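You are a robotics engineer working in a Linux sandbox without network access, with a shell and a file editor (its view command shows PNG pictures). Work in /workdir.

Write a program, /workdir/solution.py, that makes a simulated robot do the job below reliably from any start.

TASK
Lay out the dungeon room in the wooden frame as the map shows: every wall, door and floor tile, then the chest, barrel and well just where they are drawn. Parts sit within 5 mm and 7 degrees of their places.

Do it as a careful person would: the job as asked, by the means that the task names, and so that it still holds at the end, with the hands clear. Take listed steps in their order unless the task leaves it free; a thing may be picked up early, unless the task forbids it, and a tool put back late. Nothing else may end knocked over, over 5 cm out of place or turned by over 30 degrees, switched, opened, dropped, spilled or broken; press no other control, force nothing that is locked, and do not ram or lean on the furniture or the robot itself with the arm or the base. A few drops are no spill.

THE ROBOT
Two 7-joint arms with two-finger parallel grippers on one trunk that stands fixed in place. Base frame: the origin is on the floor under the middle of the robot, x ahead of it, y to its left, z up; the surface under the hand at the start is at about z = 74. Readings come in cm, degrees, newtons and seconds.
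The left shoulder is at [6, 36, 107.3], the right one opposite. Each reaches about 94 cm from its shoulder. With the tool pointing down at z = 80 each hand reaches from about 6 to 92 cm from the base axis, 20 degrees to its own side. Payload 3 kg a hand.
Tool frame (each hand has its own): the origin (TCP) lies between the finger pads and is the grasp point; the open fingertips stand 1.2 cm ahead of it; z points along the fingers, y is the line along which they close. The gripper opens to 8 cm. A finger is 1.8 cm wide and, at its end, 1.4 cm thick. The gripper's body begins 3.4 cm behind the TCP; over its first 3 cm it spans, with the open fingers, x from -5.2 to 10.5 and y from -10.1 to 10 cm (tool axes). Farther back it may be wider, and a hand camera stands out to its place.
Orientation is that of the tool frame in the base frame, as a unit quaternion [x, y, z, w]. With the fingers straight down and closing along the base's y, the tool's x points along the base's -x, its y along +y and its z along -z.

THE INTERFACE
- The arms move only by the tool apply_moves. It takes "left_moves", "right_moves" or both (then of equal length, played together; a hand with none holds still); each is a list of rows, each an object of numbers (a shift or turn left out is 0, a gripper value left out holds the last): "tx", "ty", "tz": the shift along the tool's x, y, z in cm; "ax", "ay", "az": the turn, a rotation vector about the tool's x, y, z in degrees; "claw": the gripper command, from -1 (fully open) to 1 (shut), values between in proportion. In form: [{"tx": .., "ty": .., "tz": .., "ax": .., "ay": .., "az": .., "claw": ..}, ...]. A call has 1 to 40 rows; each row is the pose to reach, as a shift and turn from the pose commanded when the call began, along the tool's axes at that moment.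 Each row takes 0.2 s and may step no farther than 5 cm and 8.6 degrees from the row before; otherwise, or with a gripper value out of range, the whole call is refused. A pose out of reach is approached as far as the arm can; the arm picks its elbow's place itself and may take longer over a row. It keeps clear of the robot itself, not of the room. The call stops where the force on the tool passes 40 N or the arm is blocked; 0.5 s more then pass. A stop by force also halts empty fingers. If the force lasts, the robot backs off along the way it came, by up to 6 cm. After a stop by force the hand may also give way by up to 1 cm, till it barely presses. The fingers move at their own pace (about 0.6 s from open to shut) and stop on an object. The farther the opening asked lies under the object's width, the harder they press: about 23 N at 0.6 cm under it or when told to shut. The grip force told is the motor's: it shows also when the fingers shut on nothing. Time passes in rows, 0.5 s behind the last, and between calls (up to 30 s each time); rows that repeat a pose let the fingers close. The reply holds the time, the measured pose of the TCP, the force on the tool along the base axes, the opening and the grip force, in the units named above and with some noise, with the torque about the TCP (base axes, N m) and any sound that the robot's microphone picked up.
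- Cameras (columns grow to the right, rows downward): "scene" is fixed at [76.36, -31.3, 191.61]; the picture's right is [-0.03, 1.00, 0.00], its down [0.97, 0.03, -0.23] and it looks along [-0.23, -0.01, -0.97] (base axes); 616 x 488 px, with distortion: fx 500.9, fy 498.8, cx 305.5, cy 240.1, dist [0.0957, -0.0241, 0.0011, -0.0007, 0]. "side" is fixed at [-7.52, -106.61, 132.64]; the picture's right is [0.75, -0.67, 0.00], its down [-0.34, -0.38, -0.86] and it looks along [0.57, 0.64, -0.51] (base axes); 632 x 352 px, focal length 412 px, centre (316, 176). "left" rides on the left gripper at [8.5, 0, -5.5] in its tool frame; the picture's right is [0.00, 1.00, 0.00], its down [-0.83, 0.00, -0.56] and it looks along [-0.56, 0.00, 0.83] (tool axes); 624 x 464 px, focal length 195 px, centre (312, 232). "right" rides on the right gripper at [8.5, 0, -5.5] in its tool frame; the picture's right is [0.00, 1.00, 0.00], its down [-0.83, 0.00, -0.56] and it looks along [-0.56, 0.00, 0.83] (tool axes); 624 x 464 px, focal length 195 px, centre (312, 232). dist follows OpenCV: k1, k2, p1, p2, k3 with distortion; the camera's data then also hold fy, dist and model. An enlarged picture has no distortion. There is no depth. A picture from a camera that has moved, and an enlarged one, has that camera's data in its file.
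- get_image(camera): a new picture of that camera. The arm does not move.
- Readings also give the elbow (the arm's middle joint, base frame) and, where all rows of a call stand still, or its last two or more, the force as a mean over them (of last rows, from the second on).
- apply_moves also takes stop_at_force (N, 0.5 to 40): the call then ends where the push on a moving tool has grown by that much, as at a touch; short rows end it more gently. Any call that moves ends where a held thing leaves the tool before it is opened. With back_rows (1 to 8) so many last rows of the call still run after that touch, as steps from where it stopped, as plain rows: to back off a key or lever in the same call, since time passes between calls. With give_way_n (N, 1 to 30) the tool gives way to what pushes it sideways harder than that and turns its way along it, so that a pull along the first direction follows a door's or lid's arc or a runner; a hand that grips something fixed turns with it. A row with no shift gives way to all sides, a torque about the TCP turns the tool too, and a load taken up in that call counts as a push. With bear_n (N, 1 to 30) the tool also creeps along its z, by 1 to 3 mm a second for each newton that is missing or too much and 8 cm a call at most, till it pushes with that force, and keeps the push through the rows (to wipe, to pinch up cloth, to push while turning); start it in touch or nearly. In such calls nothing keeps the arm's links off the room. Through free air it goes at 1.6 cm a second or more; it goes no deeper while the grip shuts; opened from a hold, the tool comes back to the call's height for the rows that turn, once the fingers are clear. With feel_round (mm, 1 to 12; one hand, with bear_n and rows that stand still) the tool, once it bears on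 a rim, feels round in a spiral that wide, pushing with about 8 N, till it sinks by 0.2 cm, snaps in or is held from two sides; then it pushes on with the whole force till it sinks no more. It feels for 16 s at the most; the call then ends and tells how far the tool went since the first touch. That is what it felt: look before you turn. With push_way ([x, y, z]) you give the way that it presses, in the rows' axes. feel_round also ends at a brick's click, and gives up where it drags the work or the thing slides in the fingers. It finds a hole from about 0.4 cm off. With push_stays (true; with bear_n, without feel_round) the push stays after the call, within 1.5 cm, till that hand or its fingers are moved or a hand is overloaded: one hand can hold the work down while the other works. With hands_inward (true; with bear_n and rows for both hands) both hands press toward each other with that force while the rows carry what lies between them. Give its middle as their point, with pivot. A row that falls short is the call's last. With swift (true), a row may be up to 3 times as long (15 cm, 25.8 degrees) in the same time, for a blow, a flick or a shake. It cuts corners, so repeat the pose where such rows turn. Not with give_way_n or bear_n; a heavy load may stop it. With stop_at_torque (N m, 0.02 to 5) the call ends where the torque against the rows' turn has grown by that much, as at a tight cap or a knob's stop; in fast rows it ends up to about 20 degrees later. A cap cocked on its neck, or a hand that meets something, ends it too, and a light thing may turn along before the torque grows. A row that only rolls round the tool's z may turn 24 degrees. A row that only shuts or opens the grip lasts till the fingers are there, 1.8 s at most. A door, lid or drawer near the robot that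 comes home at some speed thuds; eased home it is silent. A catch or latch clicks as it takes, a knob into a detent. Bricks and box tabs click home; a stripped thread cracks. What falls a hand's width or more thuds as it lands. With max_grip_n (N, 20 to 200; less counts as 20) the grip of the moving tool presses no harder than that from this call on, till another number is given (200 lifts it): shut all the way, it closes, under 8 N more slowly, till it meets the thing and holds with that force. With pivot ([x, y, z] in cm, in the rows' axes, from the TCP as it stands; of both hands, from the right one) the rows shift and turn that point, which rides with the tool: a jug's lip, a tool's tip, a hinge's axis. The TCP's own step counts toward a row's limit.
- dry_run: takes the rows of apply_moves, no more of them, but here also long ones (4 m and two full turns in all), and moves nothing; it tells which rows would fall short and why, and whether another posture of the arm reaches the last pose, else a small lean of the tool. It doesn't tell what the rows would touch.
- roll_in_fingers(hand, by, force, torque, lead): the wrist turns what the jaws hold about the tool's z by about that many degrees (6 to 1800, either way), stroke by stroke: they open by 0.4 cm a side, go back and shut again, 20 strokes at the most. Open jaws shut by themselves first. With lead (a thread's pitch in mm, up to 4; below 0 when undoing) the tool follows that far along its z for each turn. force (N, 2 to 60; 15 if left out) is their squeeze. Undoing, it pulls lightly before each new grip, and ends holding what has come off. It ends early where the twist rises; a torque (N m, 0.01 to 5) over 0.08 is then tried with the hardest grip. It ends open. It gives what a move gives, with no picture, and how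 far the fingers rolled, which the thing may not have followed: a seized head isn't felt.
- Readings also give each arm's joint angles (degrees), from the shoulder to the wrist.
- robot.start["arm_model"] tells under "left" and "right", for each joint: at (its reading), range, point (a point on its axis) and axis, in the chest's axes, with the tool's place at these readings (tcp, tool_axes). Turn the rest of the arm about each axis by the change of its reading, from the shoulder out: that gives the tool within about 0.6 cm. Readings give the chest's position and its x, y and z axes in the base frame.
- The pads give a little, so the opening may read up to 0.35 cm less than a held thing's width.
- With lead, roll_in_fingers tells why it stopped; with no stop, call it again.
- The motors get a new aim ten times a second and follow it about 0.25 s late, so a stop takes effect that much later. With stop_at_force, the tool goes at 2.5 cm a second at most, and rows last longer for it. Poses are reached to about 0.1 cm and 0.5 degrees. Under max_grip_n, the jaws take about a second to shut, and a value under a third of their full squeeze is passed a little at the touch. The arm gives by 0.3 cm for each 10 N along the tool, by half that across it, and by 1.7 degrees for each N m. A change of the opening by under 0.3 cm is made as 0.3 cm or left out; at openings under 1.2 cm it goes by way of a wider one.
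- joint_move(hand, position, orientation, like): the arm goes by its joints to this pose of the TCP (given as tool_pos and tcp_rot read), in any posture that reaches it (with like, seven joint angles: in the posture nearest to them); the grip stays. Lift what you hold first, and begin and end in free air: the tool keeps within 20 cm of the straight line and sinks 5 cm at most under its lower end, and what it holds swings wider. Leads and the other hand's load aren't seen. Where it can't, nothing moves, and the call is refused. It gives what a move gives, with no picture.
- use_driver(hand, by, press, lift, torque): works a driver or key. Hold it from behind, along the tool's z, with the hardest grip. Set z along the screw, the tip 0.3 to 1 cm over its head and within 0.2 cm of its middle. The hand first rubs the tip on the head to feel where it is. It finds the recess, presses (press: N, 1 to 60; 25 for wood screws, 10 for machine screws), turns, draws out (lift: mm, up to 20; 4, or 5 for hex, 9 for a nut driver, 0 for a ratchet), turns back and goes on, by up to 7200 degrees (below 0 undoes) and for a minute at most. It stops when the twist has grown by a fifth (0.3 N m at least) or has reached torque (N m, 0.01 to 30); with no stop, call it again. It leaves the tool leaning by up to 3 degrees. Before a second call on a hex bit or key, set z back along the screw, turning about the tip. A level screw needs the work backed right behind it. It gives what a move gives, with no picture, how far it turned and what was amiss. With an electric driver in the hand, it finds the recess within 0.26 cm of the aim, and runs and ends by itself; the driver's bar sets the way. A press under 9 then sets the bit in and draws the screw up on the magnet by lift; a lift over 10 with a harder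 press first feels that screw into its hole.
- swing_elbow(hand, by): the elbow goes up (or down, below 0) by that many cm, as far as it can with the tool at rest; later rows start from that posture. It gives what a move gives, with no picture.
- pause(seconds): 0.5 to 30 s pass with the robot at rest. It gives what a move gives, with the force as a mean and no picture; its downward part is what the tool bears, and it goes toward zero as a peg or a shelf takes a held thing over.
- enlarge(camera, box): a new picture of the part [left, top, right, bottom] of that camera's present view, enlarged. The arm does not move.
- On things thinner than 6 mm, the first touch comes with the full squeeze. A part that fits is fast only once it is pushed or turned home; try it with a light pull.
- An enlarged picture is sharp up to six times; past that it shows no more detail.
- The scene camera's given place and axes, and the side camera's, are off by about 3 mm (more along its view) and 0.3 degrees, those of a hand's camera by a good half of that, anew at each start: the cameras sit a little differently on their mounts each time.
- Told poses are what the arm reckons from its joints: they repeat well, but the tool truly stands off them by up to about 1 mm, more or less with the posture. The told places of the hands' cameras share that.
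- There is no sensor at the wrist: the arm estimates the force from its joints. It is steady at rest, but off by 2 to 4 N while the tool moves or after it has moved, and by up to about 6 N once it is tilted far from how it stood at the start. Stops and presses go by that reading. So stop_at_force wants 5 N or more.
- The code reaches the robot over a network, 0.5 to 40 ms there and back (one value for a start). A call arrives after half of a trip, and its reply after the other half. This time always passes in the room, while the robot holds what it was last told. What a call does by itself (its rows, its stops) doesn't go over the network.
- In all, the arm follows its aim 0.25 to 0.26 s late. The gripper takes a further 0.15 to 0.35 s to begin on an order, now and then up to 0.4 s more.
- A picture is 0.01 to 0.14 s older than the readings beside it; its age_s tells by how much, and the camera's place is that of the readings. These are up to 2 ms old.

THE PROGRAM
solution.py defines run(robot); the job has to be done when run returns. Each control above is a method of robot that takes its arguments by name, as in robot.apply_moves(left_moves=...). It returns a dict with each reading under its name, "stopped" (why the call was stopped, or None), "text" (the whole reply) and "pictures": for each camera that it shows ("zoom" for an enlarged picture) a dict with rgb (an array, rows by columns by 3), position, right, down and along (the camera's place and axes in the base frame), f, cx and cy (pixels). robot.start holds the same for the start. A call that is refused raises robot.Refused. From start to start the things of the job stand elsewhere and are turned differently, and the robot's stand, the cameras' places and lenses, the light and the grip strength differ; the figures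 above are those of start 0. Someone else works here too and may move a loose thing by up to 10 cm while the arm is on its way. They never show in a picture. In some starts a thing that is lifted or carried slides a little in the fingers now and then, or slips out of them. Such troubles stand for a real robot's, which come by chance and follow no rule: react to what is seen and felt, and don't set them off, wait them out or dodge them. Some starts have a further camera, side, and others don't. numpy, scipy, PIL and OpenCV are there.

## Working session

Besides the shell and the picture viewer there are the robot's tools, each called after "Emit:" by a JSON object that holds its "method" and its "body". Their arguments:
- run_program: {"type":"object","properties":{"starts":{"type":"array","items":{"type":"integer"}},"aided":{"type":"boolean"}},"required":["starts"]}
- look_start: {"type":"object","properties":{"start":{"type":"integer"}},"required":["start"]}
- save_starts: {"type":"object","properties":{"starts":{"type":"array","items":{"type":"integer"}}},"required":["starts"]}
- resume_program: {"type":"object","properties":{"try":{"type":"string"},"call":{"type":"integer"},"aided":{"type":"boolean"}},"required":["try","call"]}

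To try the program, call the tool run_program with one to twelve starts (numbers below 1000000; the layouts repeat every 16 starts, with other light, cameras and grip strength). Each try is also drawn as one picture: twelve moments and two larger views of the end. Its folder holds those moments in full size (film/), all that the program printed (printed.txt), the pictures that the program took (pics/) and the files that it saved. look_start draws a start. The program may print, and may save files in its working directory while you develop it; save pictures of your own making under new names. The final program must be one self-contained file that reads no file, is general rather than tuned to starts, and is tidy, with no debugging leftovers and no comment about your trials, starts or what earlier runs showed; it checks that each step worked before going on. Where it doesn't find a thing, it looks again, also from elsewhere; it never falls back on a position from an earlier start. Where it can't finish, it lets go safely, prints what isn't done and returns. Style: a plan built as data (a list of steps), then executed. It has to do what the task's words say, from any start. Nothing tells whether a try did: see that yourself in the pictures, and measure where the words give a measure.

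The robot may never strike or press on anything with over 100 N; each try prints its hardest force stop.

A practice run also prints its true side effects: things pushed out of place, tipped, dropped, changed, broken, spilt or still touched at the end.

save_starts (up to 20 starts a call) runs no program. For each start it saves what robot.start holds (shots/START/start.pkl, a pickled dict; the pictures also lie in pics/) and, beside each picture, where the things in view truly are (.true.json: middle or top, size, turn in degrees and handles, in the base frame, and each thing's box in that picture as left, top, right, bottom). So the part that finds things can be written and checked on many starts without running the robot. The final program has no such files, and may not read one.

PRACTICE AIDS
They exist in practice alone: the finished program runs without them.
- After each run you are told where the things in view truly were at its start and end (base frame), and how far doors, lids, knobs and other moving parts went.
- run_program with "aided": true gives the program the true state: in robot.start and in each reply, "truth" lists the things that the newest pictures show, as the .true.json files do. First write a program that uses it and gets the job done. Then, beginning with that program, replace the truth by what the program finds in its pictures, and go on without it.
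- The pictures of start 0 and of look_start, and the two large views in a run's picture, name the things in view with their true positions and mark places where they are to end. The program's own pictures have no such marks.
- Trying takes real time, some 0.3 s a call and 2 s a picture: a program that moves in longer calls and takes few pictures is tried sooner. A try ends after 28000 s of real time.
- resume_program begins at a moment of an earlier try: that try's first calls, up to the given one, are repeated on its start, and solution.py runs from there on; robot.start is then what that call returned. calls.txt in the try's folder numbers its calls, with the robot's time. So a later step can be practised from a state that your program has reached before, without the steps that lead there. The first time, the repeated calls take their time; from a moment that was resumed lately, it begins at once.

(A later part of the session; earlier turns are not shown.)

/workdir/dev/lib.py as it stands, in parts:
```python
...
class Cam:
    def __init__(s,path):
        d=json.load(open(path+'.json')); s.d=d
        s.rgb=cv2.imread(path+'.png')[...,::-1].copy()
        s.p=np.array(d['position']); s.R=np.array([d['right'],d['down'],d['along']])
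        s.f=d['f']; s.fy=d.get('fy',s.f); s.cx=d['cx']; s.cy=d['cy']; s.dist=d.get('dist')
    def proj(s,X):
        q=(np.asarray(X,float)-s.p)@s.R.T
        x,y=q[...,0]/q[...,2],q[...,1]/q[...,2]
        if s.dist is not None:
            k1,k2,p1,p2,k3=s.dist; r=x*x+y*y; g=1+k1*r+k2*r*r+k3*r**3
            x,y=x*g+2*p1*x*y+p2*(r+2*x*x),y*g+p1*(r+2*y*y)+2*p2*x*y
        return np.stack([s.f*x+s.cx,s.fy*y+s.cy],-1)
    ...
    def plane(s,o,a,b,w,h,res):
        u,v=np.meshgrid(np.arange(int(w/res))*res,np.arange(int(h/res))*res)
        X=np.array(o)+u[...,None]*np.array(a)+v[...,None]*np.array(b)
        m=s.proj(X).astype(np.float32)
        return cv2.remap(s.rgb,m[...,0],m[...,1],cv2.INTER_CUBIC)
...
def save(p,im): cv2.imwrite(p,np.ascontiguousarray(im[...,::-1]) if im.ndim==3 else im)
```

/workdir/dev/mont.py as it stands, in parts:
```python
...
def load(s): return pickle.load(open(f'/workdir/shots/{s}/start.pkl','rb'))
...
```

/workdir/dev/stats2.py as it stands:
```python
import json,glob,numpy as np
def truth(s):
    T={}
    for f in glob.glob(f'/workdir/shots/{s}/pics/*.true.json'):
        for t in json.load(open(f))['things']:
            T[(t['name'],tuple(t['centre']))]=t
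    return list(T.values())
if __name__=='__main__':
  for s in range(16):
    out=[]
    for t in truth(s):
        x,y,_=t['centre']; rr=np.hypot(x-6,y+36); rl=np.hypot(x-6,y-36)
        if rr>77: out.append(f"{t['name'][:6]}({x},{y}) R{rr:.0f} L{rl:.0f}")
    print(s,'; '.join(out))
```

```bash
cd /workdir; ls runs; cat runs/*4_start0/printed.txt | cut -c1-200
```

```text
002_start0
003_start0
004_start0
go [ 60.9 -35.   91.5] [-90.   0.   0.] err [ 0.04  0.01 -0.03] [-0.16 -0.   -0.16] None [-3.0, 13.0, 4.0, 127.0, -1.5, 40.1, 92.2] [-0.7, -0.1, -1.7] 7.99 3.4
go [ 59.49 -35.59  91.5 ] [-45.   0.   0.] err [ 0.07 -0.02 -0.01] [ 0.02 -0.26 -0.03] None [-7.9, 11.0, 8.3, 130.1, -2.4, 38.9, 47.0] [0.1, 1.5, -2.6] 7.99 5.5
go [ 58.9 -37.   91.5] [0. 0. 0.] err [ 0.01 -0.03 -0.03] [-0.23 -0.11  0.  ] None [-12.9, 10.3, 11.7, 131.2, -3.6, 38.7, 1.4] [0.8, 3.3, -1.2] 7.99 7.7
go [ 60.9 -39.   91.5] [90.  0.  0.] err [ 0.    0.03 -0.02] [-0.24  0.08 -0.16] None [-22.7, 13.9, 19.7, 126.7, -7.4, 40.5, -87.8] [1.0, 2.4, -1.2] 7.99 11.0
go [ 62.9 -37.   91.5] [180.   0.   0.] err [ 0.05  0.01 -0.06] [-0.11 -0.11  0.11] None [-34.8, 19.1, 34.4, 122.4, -16.0, 42.7, -170.0] [0.0, 1.0, -4.1] 7.99 14.3
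go [ 60.9 -37.   91.5] [0. 0. 0.] err [0. 0. 0.] [-0.23  0.   -0.11] None [-10.8, 13.1, 9.8, 127.0, -3.8, 40.1, 1.7] [-0.4, -0.3, -1.2] 7.99 19.5
go [ 48.76 -16.93  84.  ] [-11.   0.   0.] err [ 0.    0.01 -0.03] [-0.09  0.24  0.22] None [7.6, 13.0, 15.2, 143.3, -8.0, 24.6, 40.6] [0.4, 1.3, -1.5] 7.99 21.6
go [ 51.13 -20.44  84.  ] [79.  0.  0.] err [ 0.01 -0.03  0.  ] [-0.07  0.09  0.2 ] None [-12.7, 15.7, 29.3, 141.2, -17.5, 26.2, -47.7] [-0.7, 1.0, -0.7] 7.99 24.9
go [51.3 -9.3 84. ] [0. 0. 0.] err [-0.03 -0.03 -0.06] [0.   0.   0.11] None [13.4, 20.0, 16.1, 132.1, -11.3, 29.0, 38.4] [0.1, 1.7, -1.6] 7.99 27.9
go [ 52.8 -11.9  84. ] [60.  0.  0.] err [ 0.02  0.02 -0.02] [-0.04 -0.16  0.  ] None [0.3, 21.5, 25.5, 131.6, -18.7, 30.0, -19.6] [-0.2, 1.8, -2.0] 7.99 30.4
go [ 56.9 -10.8  84. ] [150.   0.   0.] err [-0.02  0.    0.  ] [-0.17 -0.19 -0.02] None [-14.8, 32.0, 40.6, 121.7, -34.4, 38.0, -100.4] [0.0, 1.9, -3.2] 7.99 33.8
go [ 44.7 -37.6  84. ] [180.   0.   0.] err [ 0.   -0.03  0.  ] [-0.   -0.    0.23] None [-68.1, 6.9, 61.6, 157.9, -18.3, 19.7, -169.6] [2.1, 1.5, -2.8] 7.99 36.1
go [ 41.7 -40.6  84. ] [90.  0.  0.] err [0.01 0.   0.  ] [-0.16  0.16  0.  ] None [-62.0, -0.7, 55.1, 163.2, 1.2, 17.3, -98.0] [1.0, 1.0, -1.4] 7.99 39.4
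go [ 38.7 -37.6  84. ] [0. 0. 0.] err [-0.01  0.    0.03] [-0.23 -0.23  0.11] None [-64.2, -10.3, 70.5, 167.7, 31.8, 18.3, -24.6] [-0.3, 0.7, -0.7] 7.99 42.8
go [ 52.85 -57.59  84.  ] [133.   0.   0.] err [ 0.04 -0.02 -0.05] [-0.21  0.09 -0.03] None [-85.1, 35.1, 57.7, 130.7, -49.4, 40.1, -124.1] [-0.9, 0.8, -1.2] 7.99 47.1
go [ 48.61 -57.45  84.  ] [43.  0.  0.] err [ 0.06 -0.05  0.  ] [-0.06 -0.15 -0.08] None [-76.4, 20.3, 45.6, 140.4, -31.2, 28.5, -47.6] [-0.2, 1.6, -2.4] 7.99 50.5
go [ 48.75 -53.21  84.  ] [-47.   0.   0.] err [ 0.04 -0.03  0.04] [-0.06  0.15  0.08] None [-55.5, 13.8, 31.0, 144.3, -17.3, 25.0, 37.4] [1.1, -0.3, -1.9] 7.99 53.8
go [ 50.11 -68.07  84.  ] [-51.   0.   0.] err [ 0.03 -0.03  0.04] [0.05 0.1  0.07] None [-62.3, 23.9, 25.2, 127.5, -18.8, 32.2, 28.1] [1.3, 0.9, -0.9] 7.99 55.7
go [ 49.67 -72.29  84.  ] [39.  0.  0.] err [-0.01 -0.    0.02] [ 0.11 -0.32  0.15] None [-80.8, 31.9, 40.4, 121.8, -33.7, 37.6, -56.3] [1.4, 2.9, -1.6] 7.99 59.1
go [ 43.5 -86.   84. ] [0. 0. 0.] err [0.05 0.01 0.02] [ 0.23 -0.11 -0.11] None [-81.8, 36.2, 30.1, 109.3, -26.3, 41.5, -36.3] [0.1, -0.2, -1.3] 7.99 61.0
go [ 45.47 -88.82  84.  ] [70.  0.  0.] err [ 0.02 -0.03  0.  ] [0.09 0.07 0.21] None [-88.8, 45.8, 40.6, 99.6, -37.9, 49.3, -101.1] [-0.9, 1.2, -1.4] 7.99 63.8
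go [ 63.77 -70.32  84.  ] [70.  0.  0.] err [ 0.11 -0.01 -0.01] [0.09 0.07 0.05] None [-66.8, 48.9, 42.7, 95.9, -40.4, 51.8, -77.9] [-1.0, 2.1, -0.7] 7.99 65.9
go [ 61.8 -67.5  84. ] [0. 0. 0.] err [ 0.02  0.02 -0.04] [0.11 0.   0.11] None [-59.1, 39.2, 32.0, 105.3, -28.8, 43.9, -11.7] [-0.6, 3.7, -1.4] 7.99 68.6
go [ 63.68 -56.35  84.  ] [29.  0.  0.] err [0.07 0.01 0.02] [ 0.17 -0.19 -0.04] None [-57.2, 37.9, 39.3, 111.8, -34.7, 42.6, -26.2] [-0.1, 0.9, -2.5] 7.99 70.4
go [ 67.75 -57.52  84.  ] [119.   0.   0.] err [0.06 0.01 0.01] [ 0.02  0.26 -0.08] None [-62.4, 50.8, 50.4, 99.9, -48.0, 53.7, -110.5] [-0.1, 0.3, -1.6] 7.99 73.7
go [ 55. -38.  92.] [0. 0. 0.] err [ 0.01 -0.01 -0.06] [-0.23  0.23 -0.11] None [-58.3, 7.3, 55.5, 138.5, -10.2, 38.0, 5.1] [2.1, 1.8, -1.9] 7.99 77.3
go [ 64. -32.  97.] [  0. -35.   0.] err [0.01 0.02 0.06] [-0.14  0.2   0.07] None [-30.9, 9.4, 27.5, 135.9, -57.9, 1.8, 52.3] [-1.6, 3.2, -2.1] 7.99 79.2
go [ 60. -45. 102.] [ 20. -25.   0.] err [0.02 0.01 0.03] [-0.03 -0.11 -0.07] None [-109.4, 25.7, 97.1, 138.1, -26.0, 26.0, -14.8] [-1.0, 2.5, -1.1] 7.99 81.2
go [ 60. -15.  97.] [-20. -35.   0.] err [ 0.02  0.02 -0.03] [ 0.06  0.11 -0.05] None [-108.9, -10.3, 130.5, 133.0, -48.7, 20.8, 87.0] [0.7, 4.8, -1.8] 7.99 83.6
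```

```bash
cd /workdir; cat >> dev/lib.py <<'E'
import pickle
class PC(Cam):
    def __init__(s,d):
        s.d=d; s.rgb=np.asarray(d['rgb']); s.p=np.array(d['position']); s.R=np.array([d['right'],d['down'],d['along']])
        s.f=d['f']; s.fy=d.get('fy',s.f); s.cx=d['cx']; s.cy=d['cy']; s.dist=d.get('dist')
def sheet(ims,cols,sc=1,labels=None):
    ims=[cv2.resize(np.ascontiguousarray(i),None,fx=sc,fy=sc,interpolation=cv2.INTER_AREA if sc<1 else cv2.INTER_CUBIC) for i in ims]
    ims=[np.dstack([i]*3) if i.ndim==2 else i for i in ims]
    H=max(i.shape[0] for i in ims);W=max(i.shape[1] for i in ims)
    M=np.zeros((H*((len(ims)+cols-1)//cols),W*cols,3),np.uint8)
    for k,i in enumerate(ims):
        y,x=k//cols*H,k%cols*W
        M[y:y+i.shape[0],x:x+i.shape[1]]=i
        if labels is not None: cv2.putText(M,str(labels[k]),(x+4,y+14),0,0.5,(255,255,0),1)
    return M
E
python3 - <<'E'
import sys; sys.path.insert(0,'dev')
from lib import *
L=pickle.load(open('runs/004_start0/log.pkl','rb'))
S=L[5:24]
save('dev/a.png',sheet([l['pic']['rgb'] for l in S],5,0.62,[l['tag'] for l in S]))
print([(l['tag'],l['pic']['f']) for l in L])
E
```

```text
[('frame-90', 438.0), ('frame-45', 306.9), ('frame0', 438.0), ('frame90', 439.6), ('frame180', 439.6), ('flag-11', 1257.6), ('flag79', 1275.3), ('chest0', 1437.3), ('chest60', 1117.9), ('chest150', 1117.9), ('straight180', 905.5), ('straight90', 896.5), ('straight0', 896.5), ('double133', 748.3), ('double43', 754.6), ('double-47', 754.6), ('door-51', 754.6), ('door39', 754.6), ('barrel0', 1414.8), ('barrel70', 1176.0), ('well70', 1176.0), ('well0', 1414.8), ('corner29', 773.9), ('corner119', 773.9), ('map1', 399.3), ('map2', 443.9), ('map3', 446.1)]
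```

View /workdir/dev/a.png

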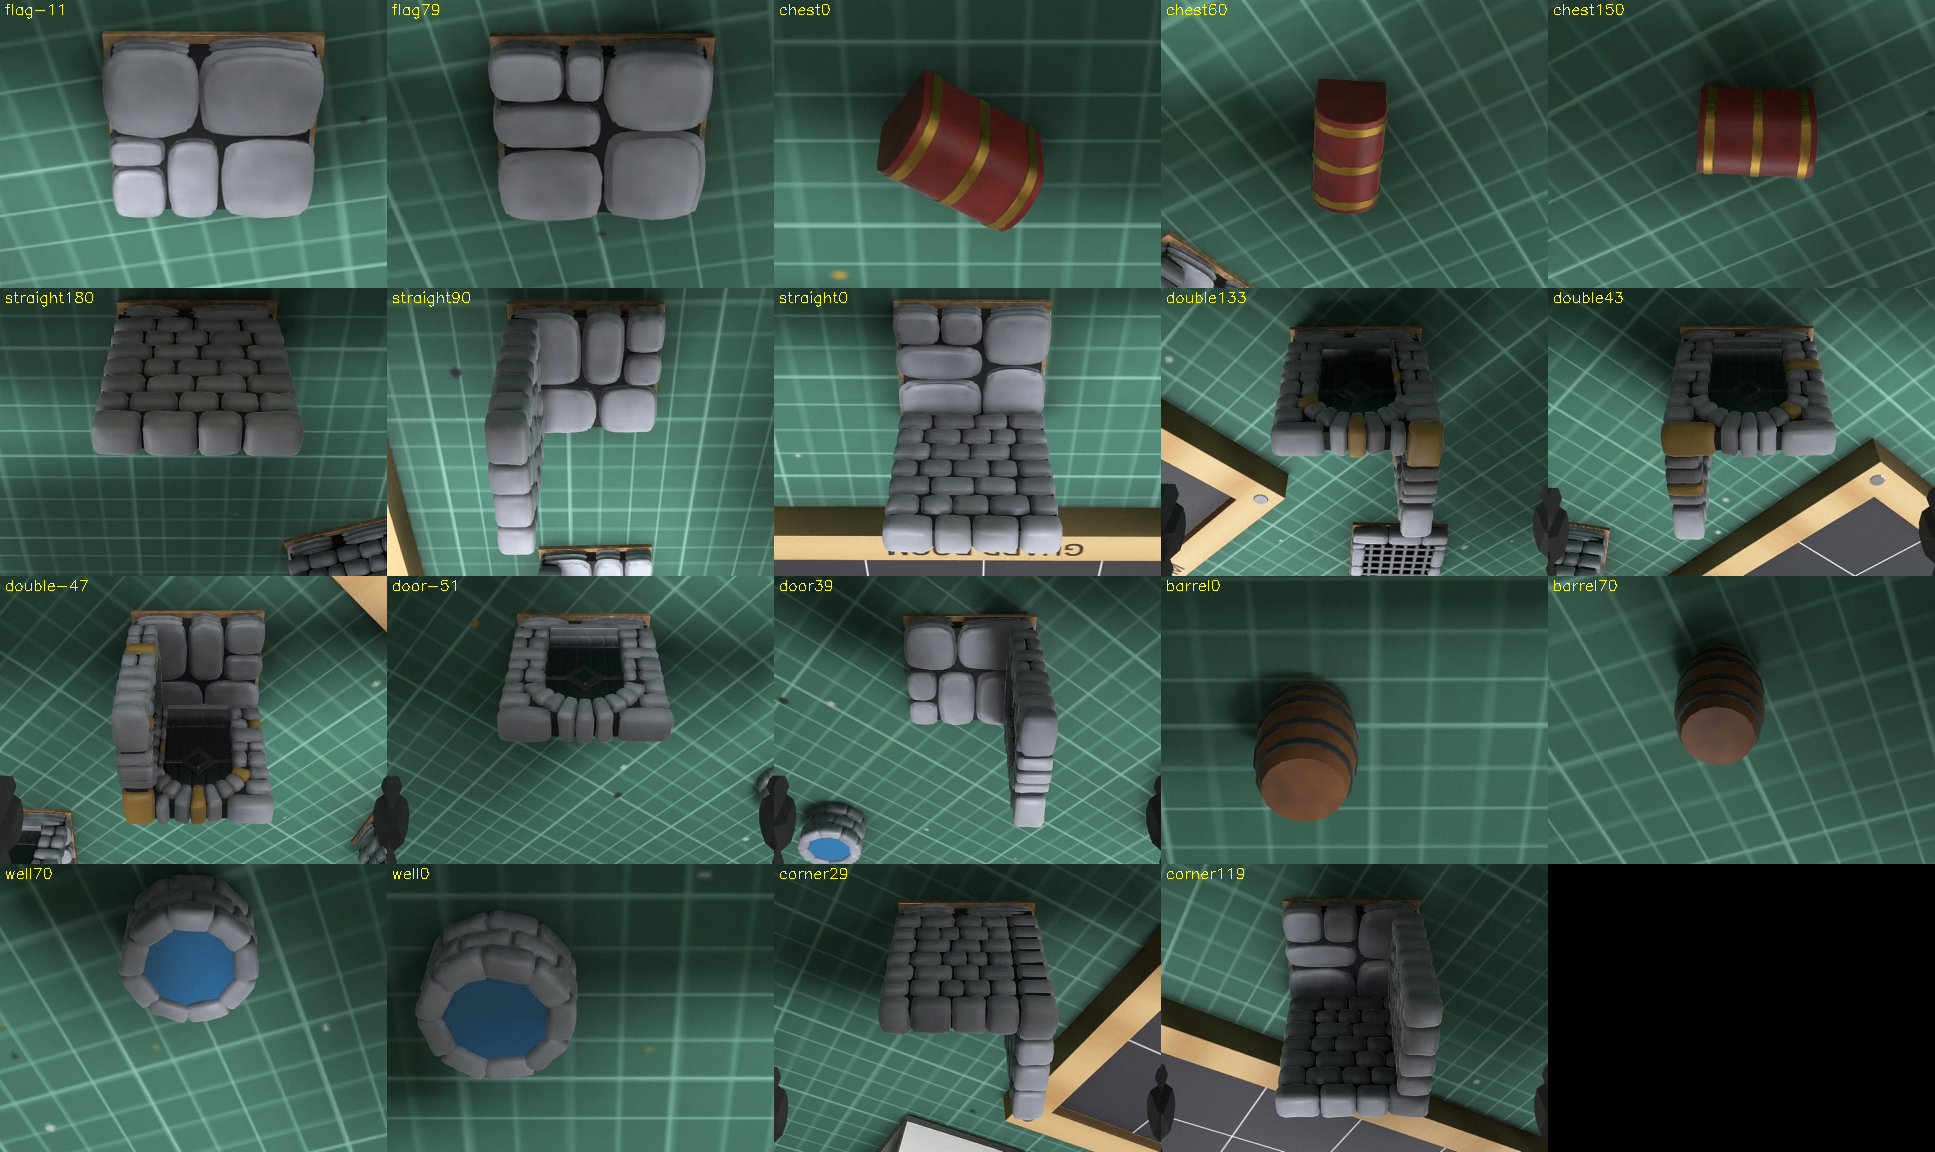

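```bash
cd /workdir; python3 - <<'E'
import sys; sys.path.insert(0,'dev')
from lib import *
L=pickle.load(open('runs/004_start0/log.pkl','rb'))
S=[L[2],L[1],L[4],L[24],L[25],L[26]]
save('dev/a.png',sheet([l['pic']['rgb'] for l in S],3,1,[l['tag'] for l in S]))
from scipy.spatial.transform import Rotation as Rot
for l in L[:5]:
    c=PC(l['pic']); R=Rot.from_quat(l['rep']['right_tcp_rot']).as_matrix(); p=np.array(l['rep']['right_tool_pos'])
    print((R.T@(c.p-p)).round(2),(c.R@R).round(4).tolist())
E
```

```text
[ 8.52 -0.04 -5.58] [[0.0015, 1.0, 0.0004], [-0.8278, 0.0014, -0.561], [-0.561, 0.0005, 0.8278]]
[ 8.55 -0.03 -5.58] [[0.0015, 1.0, -0.0002], [-0.8275, 0.001, -0.5613], [-0.5613, 0.0009, 0.8277]]
[ 8.54  0.03 -5.58] [[0.0003, 1.0, -0.0017], [-0.8275, -0.0007, -0.5613], [-0.5613, 0.0016, 0.8275]]
[ 8.51 -0.01 -5.56] [[0.0008, 1.0, -0.0003], [-0.8257, 0.0005, -0.564], [-0.564, 0.0007, 0.8257]]
[ 8.47 -0.04 -5.56] [[-0.0004, 1.0, 0.0001], [-0.8268, -0.0002, -0.5627], [-0.5627, -0.0003, 0.8267]]
```

View /workdir/dev/a.png

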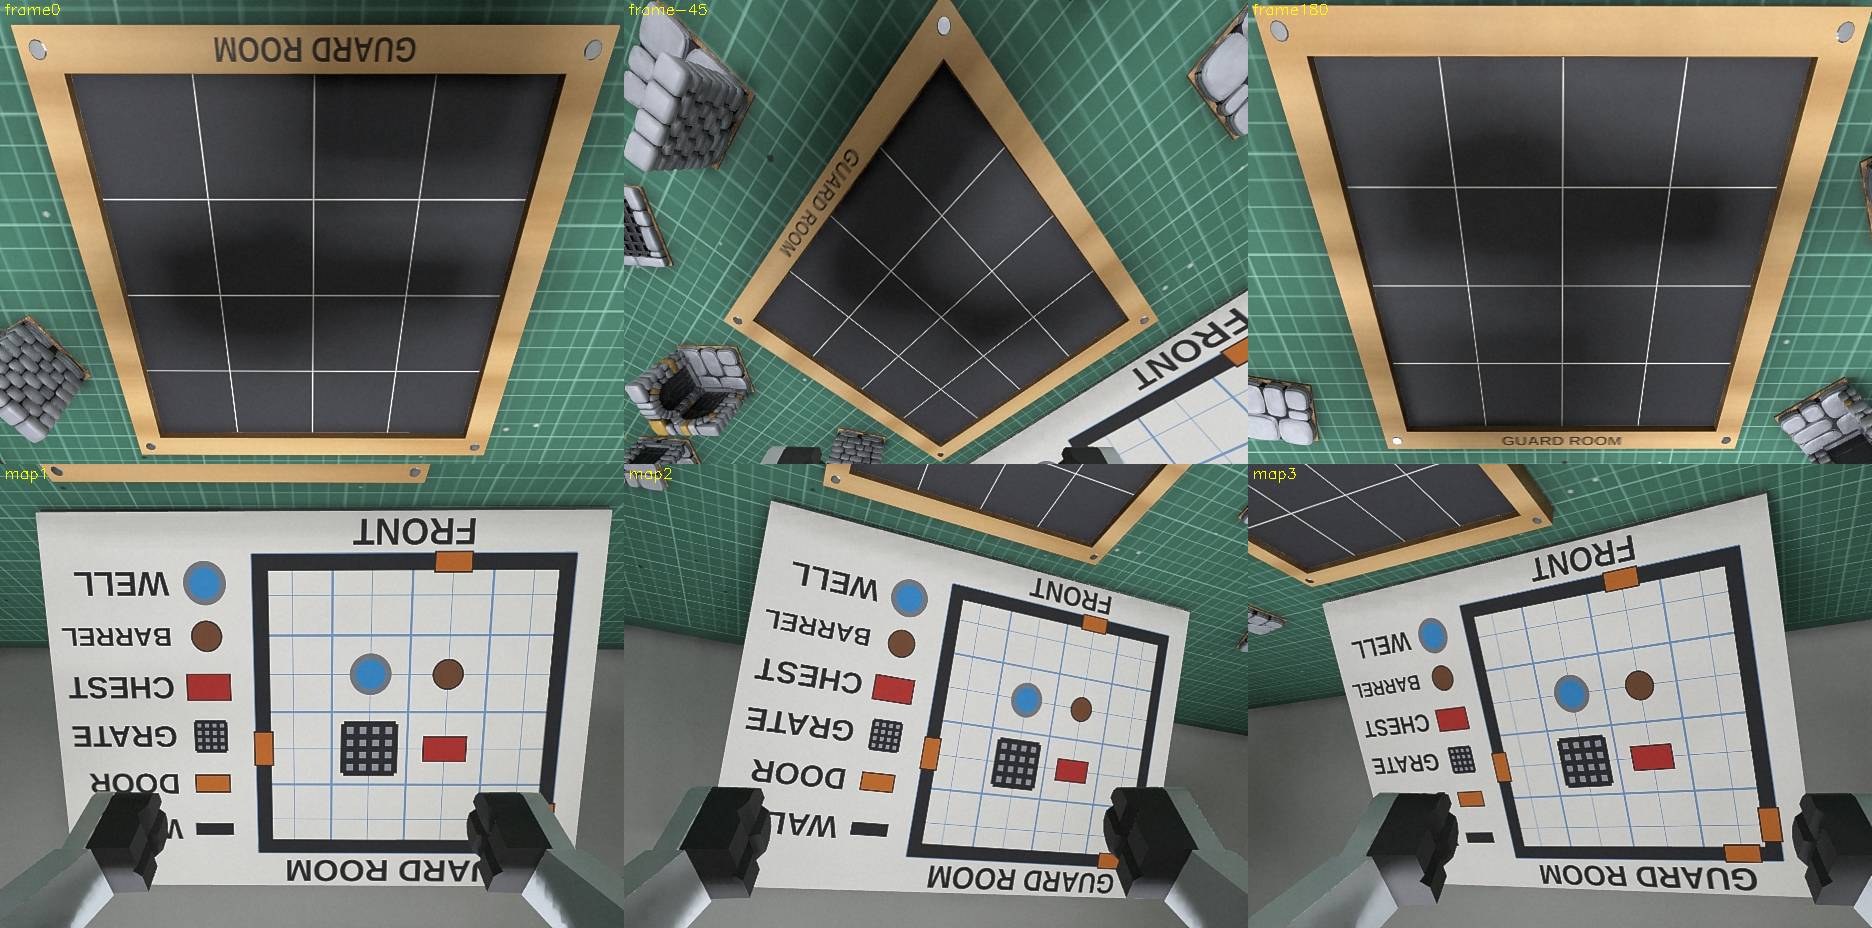

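```bash
cd /workdir; cat > dev/t2.py <<'E'
import sys; sys.path.insert(0,'dev')
from lib import *
from scipy.spatial.transform import Rotation as Rot
from scipy.optimize import least_squares
from scipy.ndimage import map_coordinates, gaussian_filter1d
L=pickle.load(open('runs/004_start0/log.pkl','rb'))
C=[PC(l['pic']) for l in L[:5]]
def corr(c,q):
    d=PC(c.d); d.p=c.p+c.R.T@q[:3]; d.R=Rot.from_rotvec(q[3:]).as_matrix().T@c.R; d.cx-=.5; d.cy-=.5; return d
# params: fx,fy,yaw,ztop,zfloor,ho,hi,pitch, cam6
x=np.array([61.0,-37.0,0,75.3,74.4,12,10.35,5.13,0,0,0,0,0,0.])
def model(x):
    t=np.linspace(-1,1,40); out=[]
    for k in range(4):
        a=x[2]+k*np.pi/2; n=np.array([np.cos(a),np.sin(a),0]); e=np.array([-n[1],n[0],0])
        out.append(('out',np.r_[x[:2],x[3]]+n*x[5]+np.outer(t*11,e),n))
        out.append(('in',np.r_[x[:2],x[3]]+n*x[6]+np.outer(t*9.8,e),n))
        if k<2:
            for j in(-1,0,1): out.append(('line',np.r_[x[:2],x[4]]+n*x[7]*j+np.outer(t*9.3,e),n))
    return out
for W in (14,8,4,3,3):
    obs=[]
    for ci,c in enumerate(C):
        d=corr(c,x[8:]); im=c.rgb.astype(np.float32)
        for mi,(kind,P,n) in enumerate(model(x)):
            uv=d.proj(P); tg=uv[-1]-uv[0]; tg/=np.linalg.norm(tg); nn=np.array([-tg[1],tg[0]])
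            if (d.proj(P[0]+n*.1)-uv[0])@nn<0: nn=-nn
            s=np.arange(-W-2,W+2.01,.25); S=uv[:,None]+s[None,:,None]*nn
            f=im[...,0]
            pr=map_coordinates(f,[S[...,1],S[...,0]],order=1)
            g=gaussian_filter1d(pr,3,axis=1,order=0 if kind=='line' else 1)*(-1 if kind=='out' else 1)
            j=g[:,8:-8].argmax(1)+8; r=np.arange(len(j))
            off=s[j]+.25*np.clip((g[r,j-1]-g[r,j+1])/(2*(g[r,j-1]-2*g[r,j]+g[r,j+1])-1e-9),-1,1)
            ok=(uv>4).all(1)&(uv<[620,460]).all(1)
            obs.append((ci,mi,uv+off[:,None]*nn,nn,ok))
    def res(x,cat=True):
        M=model(x); D=[corr(c,x[8:]) for c in C]
        r=[((D[ci].proj(M[mi][1])-uv)@nn)[ok] for ci,mi,uv,nn,ok in obs]
        return np.r_[np.concatenate(r),x[8:11]/.2*.3,x[11:]/.003*.3] if cat else r
    x=least_squares(res,x,loss='soft_l1',f_scale=.5,x_scale='jac').x
    print(x[:8].round(3),x[8:11].round(3),np.degrees(x[11:]).round(3),np.median(abs(res(x))))
r=res(x,False)
for ci in range(5): print([round(float(np.median(q)),2) for q,o in zip(r,obs) if o[0]==ci and len(q)])
np.save('dev/cal0.npy',x)
E
python3 dev/t2.py
```

```text
[ 6.1157e+01 -3.6944e+01  5.0000e-03  7.0747e+01  7.0127e+01  1.2821e+01
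  1.1105e+01  5.5430e+00] [-0.181 -2.366  2.173] [-0.061  0.152 -0.226] 0.18922656721459444
[ 6.1190e+01 -3.6939e+01  1.1000e-02  6.8252e+01  6.7557e+01  1.4479e+01
  1.2542e+01  6.2590e+00] [-0.275 -3.285  0.939] [-0.063  0.335 -0.508] 0.18650449515307782
[ 6.1190e+01 -3.6939e+01  1.1000e-02  6.8159e+01  6.7456e+01  1.4525e+01
  1.2581e+01  6.2810e+00] [-0.277 -3.325  0.926] [-0.064  0.336 -0.51 ] 0.18384628086585972
[ 6.1191e+01 -3.6939e+01  1.1000e-02  6.8129e+01  6.7424e+01  1.4538e+01
  1.2592e+01  6.2870e+00] [-0.276 -3.339  0.925] [-0.064  0.335 -0.51 ] 0.18315680320078573
[ 6.1191e+01 -3.6939e+01  1.1000e-02  6.8120e+01  6.7415e+01  1.4540e+01
  1.2594e+01  6.2870e+00] [-0.277 -3.343  0.929] [-0.063  0.336 -0.512] 0.18426761694341298
[-0.01, -0.18, -0.18, -0.13, 0.0, 0.06, -0.09, -0.08, 0.21, 0.23, 0.64, 0.49, 0.1, 0.38]
[-0.12, 0.12, 0.1, 0.09, 0.11, -0.08, -0.14, 0.09, 0.14, 0.22, 0.08, 0.13, -0.18, 0.19]
[0.03, 0.34, 0.24, 0.32, 0.09, -0.03, -0.08, 0.22, 0.27, 0.25, 0.21, 0.26, 0.27, 0.15]
[-0.14, -0.28, 0.28, 0.15, 0.01, -0.25, -0.05, 0.53, 0.25, 0.05, -0.04, -0.22, -0.25, -0.12]
[-0.05, -0.07, 0.4, 0.32, 0.46, -0.53, -0.59, -0.0, -0.04, -0.07, -0.3, -0.24, 0.33, 0.28]
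```

```bash
cd /workdir; python3 - <<'E'
s=open('dev/t2.py').read()
s=s.replace("C=[PC(l['pic']) for l in L[:5]]","""C=[PC(l['pic']) for l in L[:5]]+[PC(L[i]['pic']) for i in (11,12,13,14,22,23,24,25,26)]
for n in ('000_right','002_right','003_zoom','008_right','010_right','012_right','013_zoom','015_right','019_right'):
    c=Cam('runs/002_start0/pics/'+n); C.append(PC(dict(c.d,rgb=c.rgb)))""")
s=s.replace("x=np.array([61.0,-37.0,0,75.3,74.4,12,10.35,5.13,","x=np.array([61.18,-36.94,0.01,75.0,74.4,12,10.38,5.18,")
s=s.replace("ok=(uv>4).all(1)&(uv<[620,460]).all(1)","ok=(uv>4).all(1)&(uv<[620,460]).all(1)&(g[r,j]>(1 if kind!='line' else 60))&(((P-d.p)@d.R[2])>1)&((uv[:,1]-d.cy)/d.f<.25)")
s=s.replace("for W in (14,8,4,3,3)","for W in (6,4,3,3,2,2)").replace("loss='soft_l1'","loss='cauchy'").replace("x[8:11]/.2*.3,x[11:]/.003*.3","x[8:11]/.2*.5,x[11:]/.003*.5").replace("for ci in range(5)","for ci in range(len(C))")
s=s.replace("import sys;","import numpy as np; np.set_printoptions(suppress=True,linewidth=200)\nimport sys;")
open('dev/t2.py','w').write(s)
E
python3 dev/t2.py
```

```text
[ 61.14  -36.943   0.002  75.514  74.932  11.97   10.365   5.177] [-0.084  0.101 -0.076] [ 0.013 -0.047 -0.105] 0.21169851537445772
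[ 61.139 -36.942   0.001  75.565  74.971  11.948  10.346   5.17 ] [-0.087  0.111 -0.073] [-0.005 -0.043 -0.101] 0.20434975778250627
[ 61.139 -36.942   0.001  75.564  74.971  11.948  10.346   5.17 ] [-0.087  0.111 -0.073] [-0.005 -0.043 -0.101] 0.20334247568136704
[ 61.139 -36.942   0.001  75.564  74.971  11.948  10.346   5.17 ] [-0.087  0.111 -0.073] [-0.005 -0.043 -0.101] 0.20341503398204697
[ 61.139 -36.942   0.001  75.566  74.972  11.947  10.346   5.17 ] [-0.087  0.111 -0.073] [-0.005 -0.042 -0.101] 0.20250707536897308
[ 61.139 -36.942   0.001  75.566  74.972  11.947  10.346   5.17 ] [-0.087  0.111 -0.073] [-0.005 -0.042 -0.101] 0.20249460918745849
[-0.06, -0.29, -0.3, -0.33, -0.13, 0.01, -0.19, -0.07, 0.33, 0.38, 0.67, 0.52, 0.23, 0.49]
[0.08, 0.28, 0.04, 0.05, 0.16, 0.05, -0.04, 0.26, 0.32, 0.41, -0.03, 0.02, -0.34, 0.06]
[0.26, 0.49, 0.27, 0.35, 0.25, 0.05, -0.13, 0.13, 0.15, 0.23, -0.06, -0.06, 0.23, 0.16]
[-0.31, -0.44, 0.27, 0.17, 0.02, -0.14, 0.01, 0.29, 0.09, -0.05, 0.03, -0.19, -0.23, -0.14]
[0.04, -0.04, 0.4, 0.41, 0.64, -0.56, -0.66, -0.01, 0.02, -0.05, -0.14, -0.14, 0.54, 0.37]
[]
[]
[0.16, 0.19]
[0.74, 1.59]
[-1.44, 2.25, 2.25]
[1.99, 2.09]
[0.1, -0.57, 0.75]
[-0.08, 0.12, 0.05, 0.4, 0.46, 0.66, 0.58, 0.58, -0.59]
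[-0.22, -0.06, -0.17, -0.79, -0.65, 0.16, 0.06, -0.03, -0.0, 0.23]
[0.17, 0.12, 0.2, 0.53, -0.06, 0.1, 0.18, 0.19, 0.14, -0.3, -0.18, -0.11, 0.1]
[-0.34, -0.17, -0.28, -0.63, -0.26, -0.22, -0.09, 0.14, 0.18, 0.09, 0.34, 0.3, -0.16, 0.06]
[-0.76, -0.8, -0.99, -0.08, -0.14, 0.27, 0.24, 0.24, -0.06, -0.01]
[0.21, -0.08, -0.07, 0.21, 0.08, 0.14, 0.08, 0.26, 0.22, 0.11, -0.06, 0.03, 0.18]
[-0.11, 0.03, -0.02, -0.16, -0.06, 0.17, 0.18, 0.1, 0.21, 0.35, -0.02, 0.06]
[0.12, 0.28, 0.23, 0.41, -0.23, -0.04, 0.15, 0.05, 0.09, 0.26, 0.45]
[0.52, 0.16, 1.0, 0.38]
[-0.04, 0.2, -0.45, -0.21, 0.07, 0.29, 0.09, 0.56, 0.75]
[0.49, 0.57, -1.24, -1.06, -1.08, -0.93, -0.82, -0.49, -0.46, 1.45, 1.66]
```

```bash
cd /workdir; cat > dev/t3.py <<'E'
import numpy as np; np.set_printoptions(suppress=True,linewidth=200)
import sys; sys.path.insert(0,'dev')
from lib import *
from stats2 import truth
ims=[]
for s in range(16):
    d=pickle.load(open(f'shots/{s}/start.pkl','rb')); c=PC(d['pictures']['right']); im=cv2.GaussianBlur(c.rgb.astype(np.float32),(0,0),1)+4
    a=np.log(im[...,1]/im[...,0]); b=np.log(im[...,1]/im[...,2])
    m=(a>.25)&(b>0); m[380:]=0
    st=[]
    for t in truth(s):
        if t['name'].startswith('flag'):
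            uv=c.proj(np.array(t['centre'])+[.7,.7,.4]).astype(int)
            if 0<uv[0]<624 and 0<uv[1]<280: st.append(im[uv[1],uv[0]].round().astype(int).tolist())
    flat=c.rgb[420:450,200:400].astype(float); noise=(flat-cv2.GaussianBlur(flat,(0,0),2)).std()
    print(s,'mat',np.median(im[m],0).round(),'a',np.percentile(a[m],[5,50,95]).round(2),'b',np.percentile(b[m],[5,50,95]).round(2),'body',flat.mean((0,1)).round(),'noise',noise.round(1),st[:2], d['pictures']['right'].get('dist'))
    ims.append(c.rgb[:390])
save('dev/a.png',sheet(ims,4,0.75,range(16)))
E
python3 dev/t3.py
```

```text
0 mat [56. 89. 77.] a [0.39 0.47 0.51] b [0.12 0.15 0.17] body [122. 126. 125.] noise 1.3 [[120, 123, 131], [153, 157, 166]] None
1 mat [59. 92. 75.] a [0.37 0.44 0.47] b [0.18 0.2  0.22] body [138. 136. 131.] noise 1.2 [[140, 139, 141], [128, 129, 129]] None
2 mat [59. 92. 75.] a [0.36 0.44 0.47] b [0.18 0.21 0.23] body [119. 122. 115.] noise 0.8 [[120, 120, 120], [111, 112, 112]] None
3 mat [58. 91. 77.] a [0.38 0.45 0.49] b [0.14 0.17 0.2 ] body [125. 127. 123.] noise 2.3 [[150, 151, 157], [66, 66, 67]] None
4 mat [ 71. 101.  82.] a [0.3  0.35 0.38] b [0.19 0.21 0.23] body [158. 148. 137.] noise 0.7 [[122, 113, 113], [172, 160, 161]] None
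5 mat [60. 96. 84.] a [0.39 0.46 0.5 ] b [0.11 0.14 0.16] body [132. 134. 133.] noise 1.7 [[176, 180, 193], [146, 149, 160]] None
6 mat [ 79. 121. 105.] a [0.37 0.44 0.48] b [0.12 0.15 0.18] body [127. 128. 126.] noise 2.1 [[208, 211, 222], [178, 182, 191]] None
7 mat [ 71. 109.  88.] a [0.36 0.43 0.46] b [0.18 0.21 0.23] body [144. 146. 137.] noise 2.6 [[157, 156, 156], [132, 133, 133]] None
8 mat [57. 89. 75.] a [0.38 0.45 0.49] b [0.15 0.17 0.2 ] body [153. 153. 151.] noise 1.9 [[126, 128, 131], [130, 132, 135]] None
9 mat [ 67. 102.  81.] a [0.34 0.41 0.45] b [0.2  0.22 0.25] body [151. 150. 141.] noise 1.7 [[137, 134, 131], [163, 161, 157]] None
10 mat [ 62. 100.  88.] a [0.4  0.49 0.53] b [0.11 0.14 0.16] body [135. 144. 143.] noise 1.2 [[150, 158, 169], [146, 155, 165]] None
11 mat [60. 94. 78.] a [0.37 0.45 0.48] b [0.17 0.19 0.21] body [143. 146. 141.] noise 1.0 [[163, 165, 168], [71, 72, 73]] None
12 mat [51. 80. 69.] a [0.37 0.45 0.49] b [0.12 0.14 0.17] body [125. 126. 125.] noise 2.0 [[101, 101, 108], [125, 126, 134]] None
13 mat [49. 76. 61.] a [0.35 0.43 0.47] b [0.2  0.22 0.25] body [116. 116. 109.] noise 0.9 [[126, 125, 124], [125, 124, 123]] None
14 mat [51. 79. 64.] a [0.36 0.43 0.47] b [0.19 0.21 0.23] body [118. 117. 111.] noise 0.8 [[124, 123, 123], [113, 111, 111]] None
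15 mat [61. 93. 78.] a [0.35 0.42 0.46] b [0.15 0.17 0.2 ] body [129. 129. 124.] noise 1.1 [[84, 82, 86], [124, 122, 127]] None
```

View /workdir/dev/a.png

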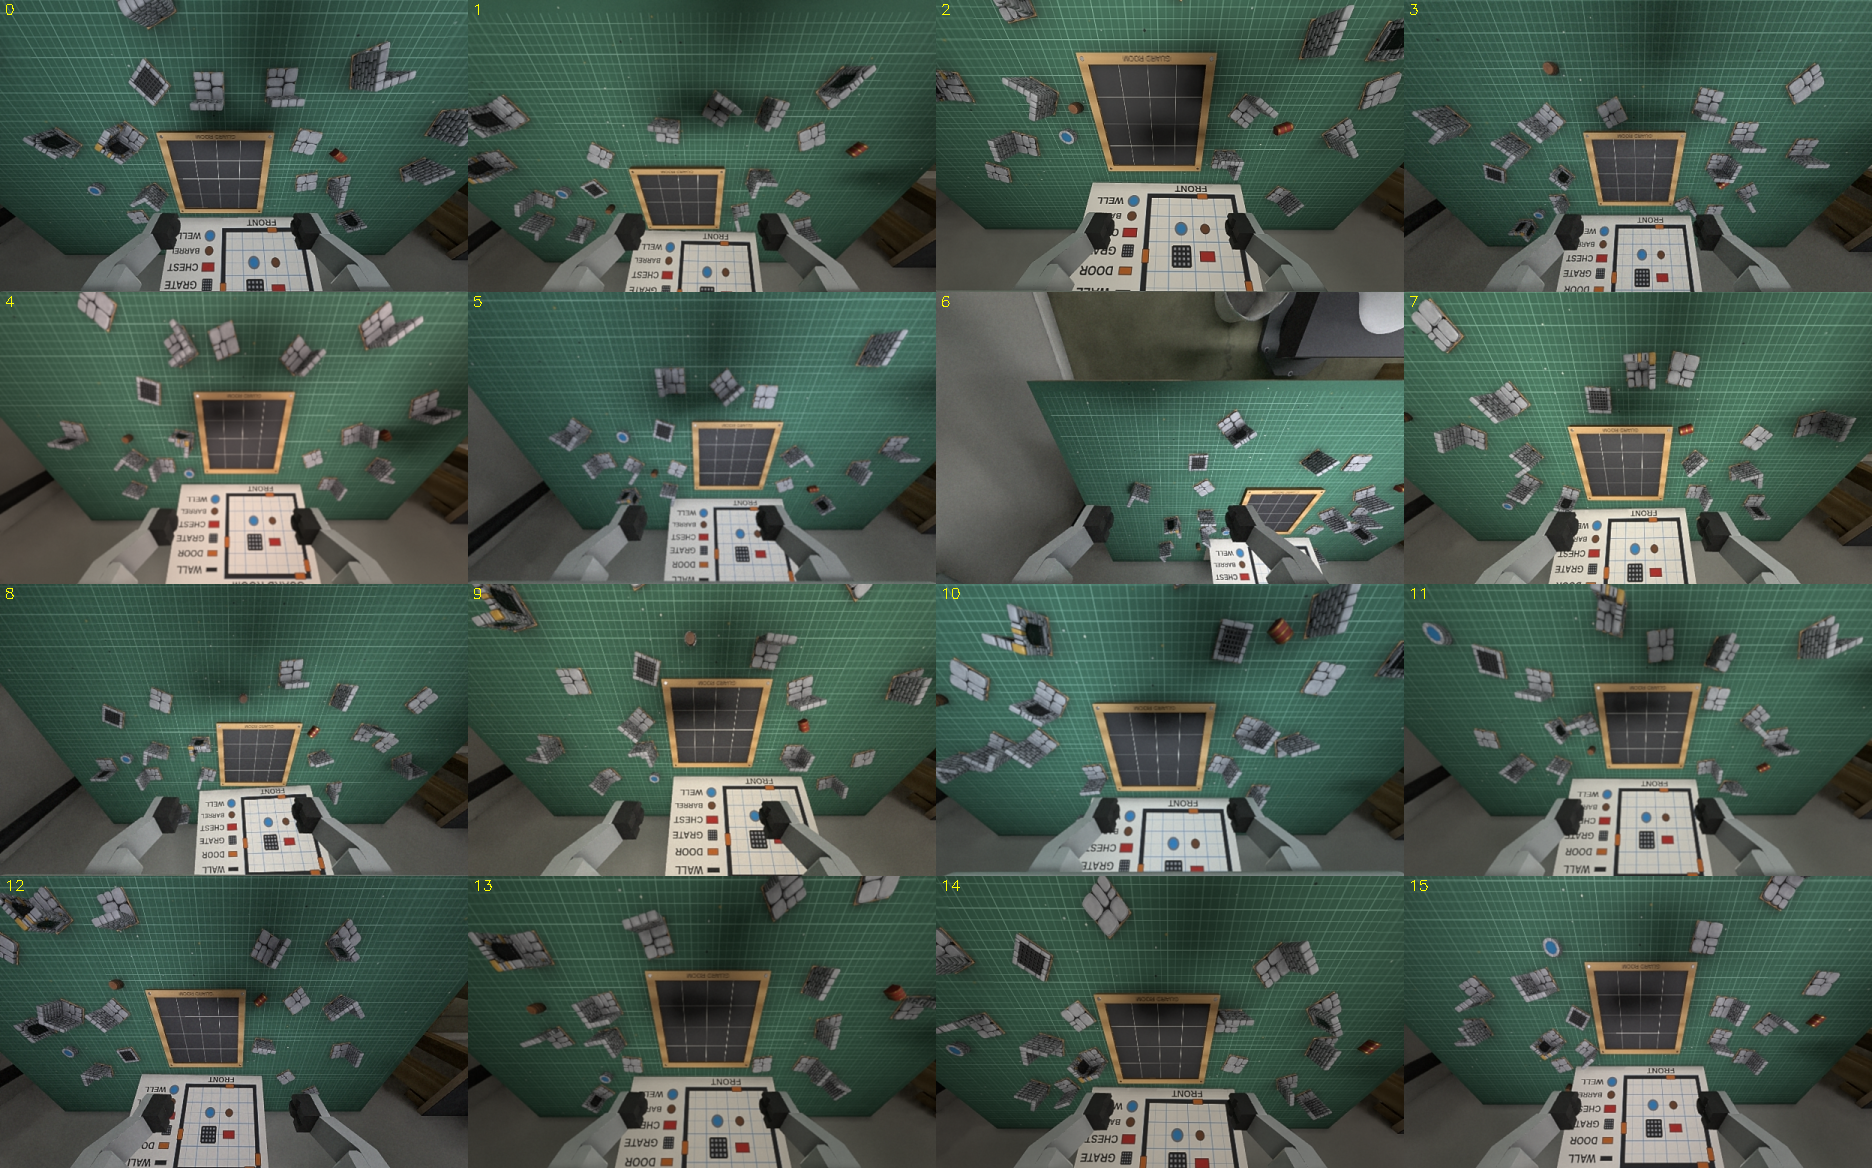

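```bash
cd /workdir; cat > dev/t4.py <<'E'
import numpy as np; np.set_printoptions(suppress=True,linewidth=200)
import sys; sys.path.insert(0,'dev')
from lib import *
from scipy.spatial.transform import Rotation as Rot
L=pickle.load(open('runs/004_start0/log.pkl','rb')); q=np.load('dev/cal0.npy')[8:]
def corr(c):
    d=PC(c.d); d.p=c.p+c.R.T@q[:3]; d.R=Rot.from_rotvec(q[3:]).as_matrix().T@c.R; d.cx-=.5; d.cy-=.5; return d
V={l['tag']:corr(PC(l['pic'])) for l in L}
def rect(tag,c,yaw,o,a,b,w,h,res=0.0125):
    R=Rot.from_euler('z',yaw,degrees=True).as_matrix()
    im=V[tag].plane(np.array([*c,74.])+R@np.array(o,float),R@np.array(a,float),R@np.array(b,float),w,h,res).copy()
    im=(255*(im/255.)**.7).astype(np.uint8)
    return im
def grid(im,x0,y0,res=0.0125,sy=1):
    for k in range(-10,10):
        x=int(round((k*1.0-x0)/res)); y=int(round((k*1.0-y0)*sy/res))
        if 0<=x<im.shape[1]: im[::4,x]=(255,0,0); cv2.putText(im,str(k),(x+2,28),0,.45,(255,255,0),1)
        if 0<=y<im.shape[0]: im[y,::4]=(255,0,0); cv2.putText(im,str(k),(2,y-2),0,.45,(255,255,0),1)
    return im
ims=[];lab=[]
c=(41.7,-37.6)
ims.append(grid(rect('straight90',c,-90,(-3.2,-3.2,0),(1,0,0),(0,1,0),6.4,6.4),-3.2,-3.2));lab.append('z=0 s90')
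ims.append(grid(rect('straight90',c,-90,(-3.2,-3.2,5.8),(1,0,0),(0,1,0),6.4,6.4),-3.2,-3.2));lab.append('z=5.8 s90')
ims.append(grid(rect('straight180',c,-90,(-3.2,2.45,6.2),(1,0,0),(0,0,-1),6.4,6.6),-3.2,6.2,sy=-1));lab.append('outer face')
ims.append(grid(rect('straight0',c,-90,(-3.2,-3.2,5.8),(1,0,0),(0,1,0),6.4,6.4),-3.2,-3.2));lab.append('z=5.8 s0')
ims.append(grid(rect('straight180',c,-90,(-3.2,-3.2,5.8),(1,0,0),(0,1,0),6.4,6.4),-3.2,-3.2));lab.append('z=5.8 s180')
ims.append(grid(rect('door-51',(52,-70.4),39,(-3.2,2.45,6.2),(1,0,0),(0,0,-1),6.4,6.6),-3.2,6.2,sy=-1));lab.append('door outer')
save('dev/a.png',sheet(ims,3,1,lab))
E
python3 dev/t4.py
```

```text
(no output)
```

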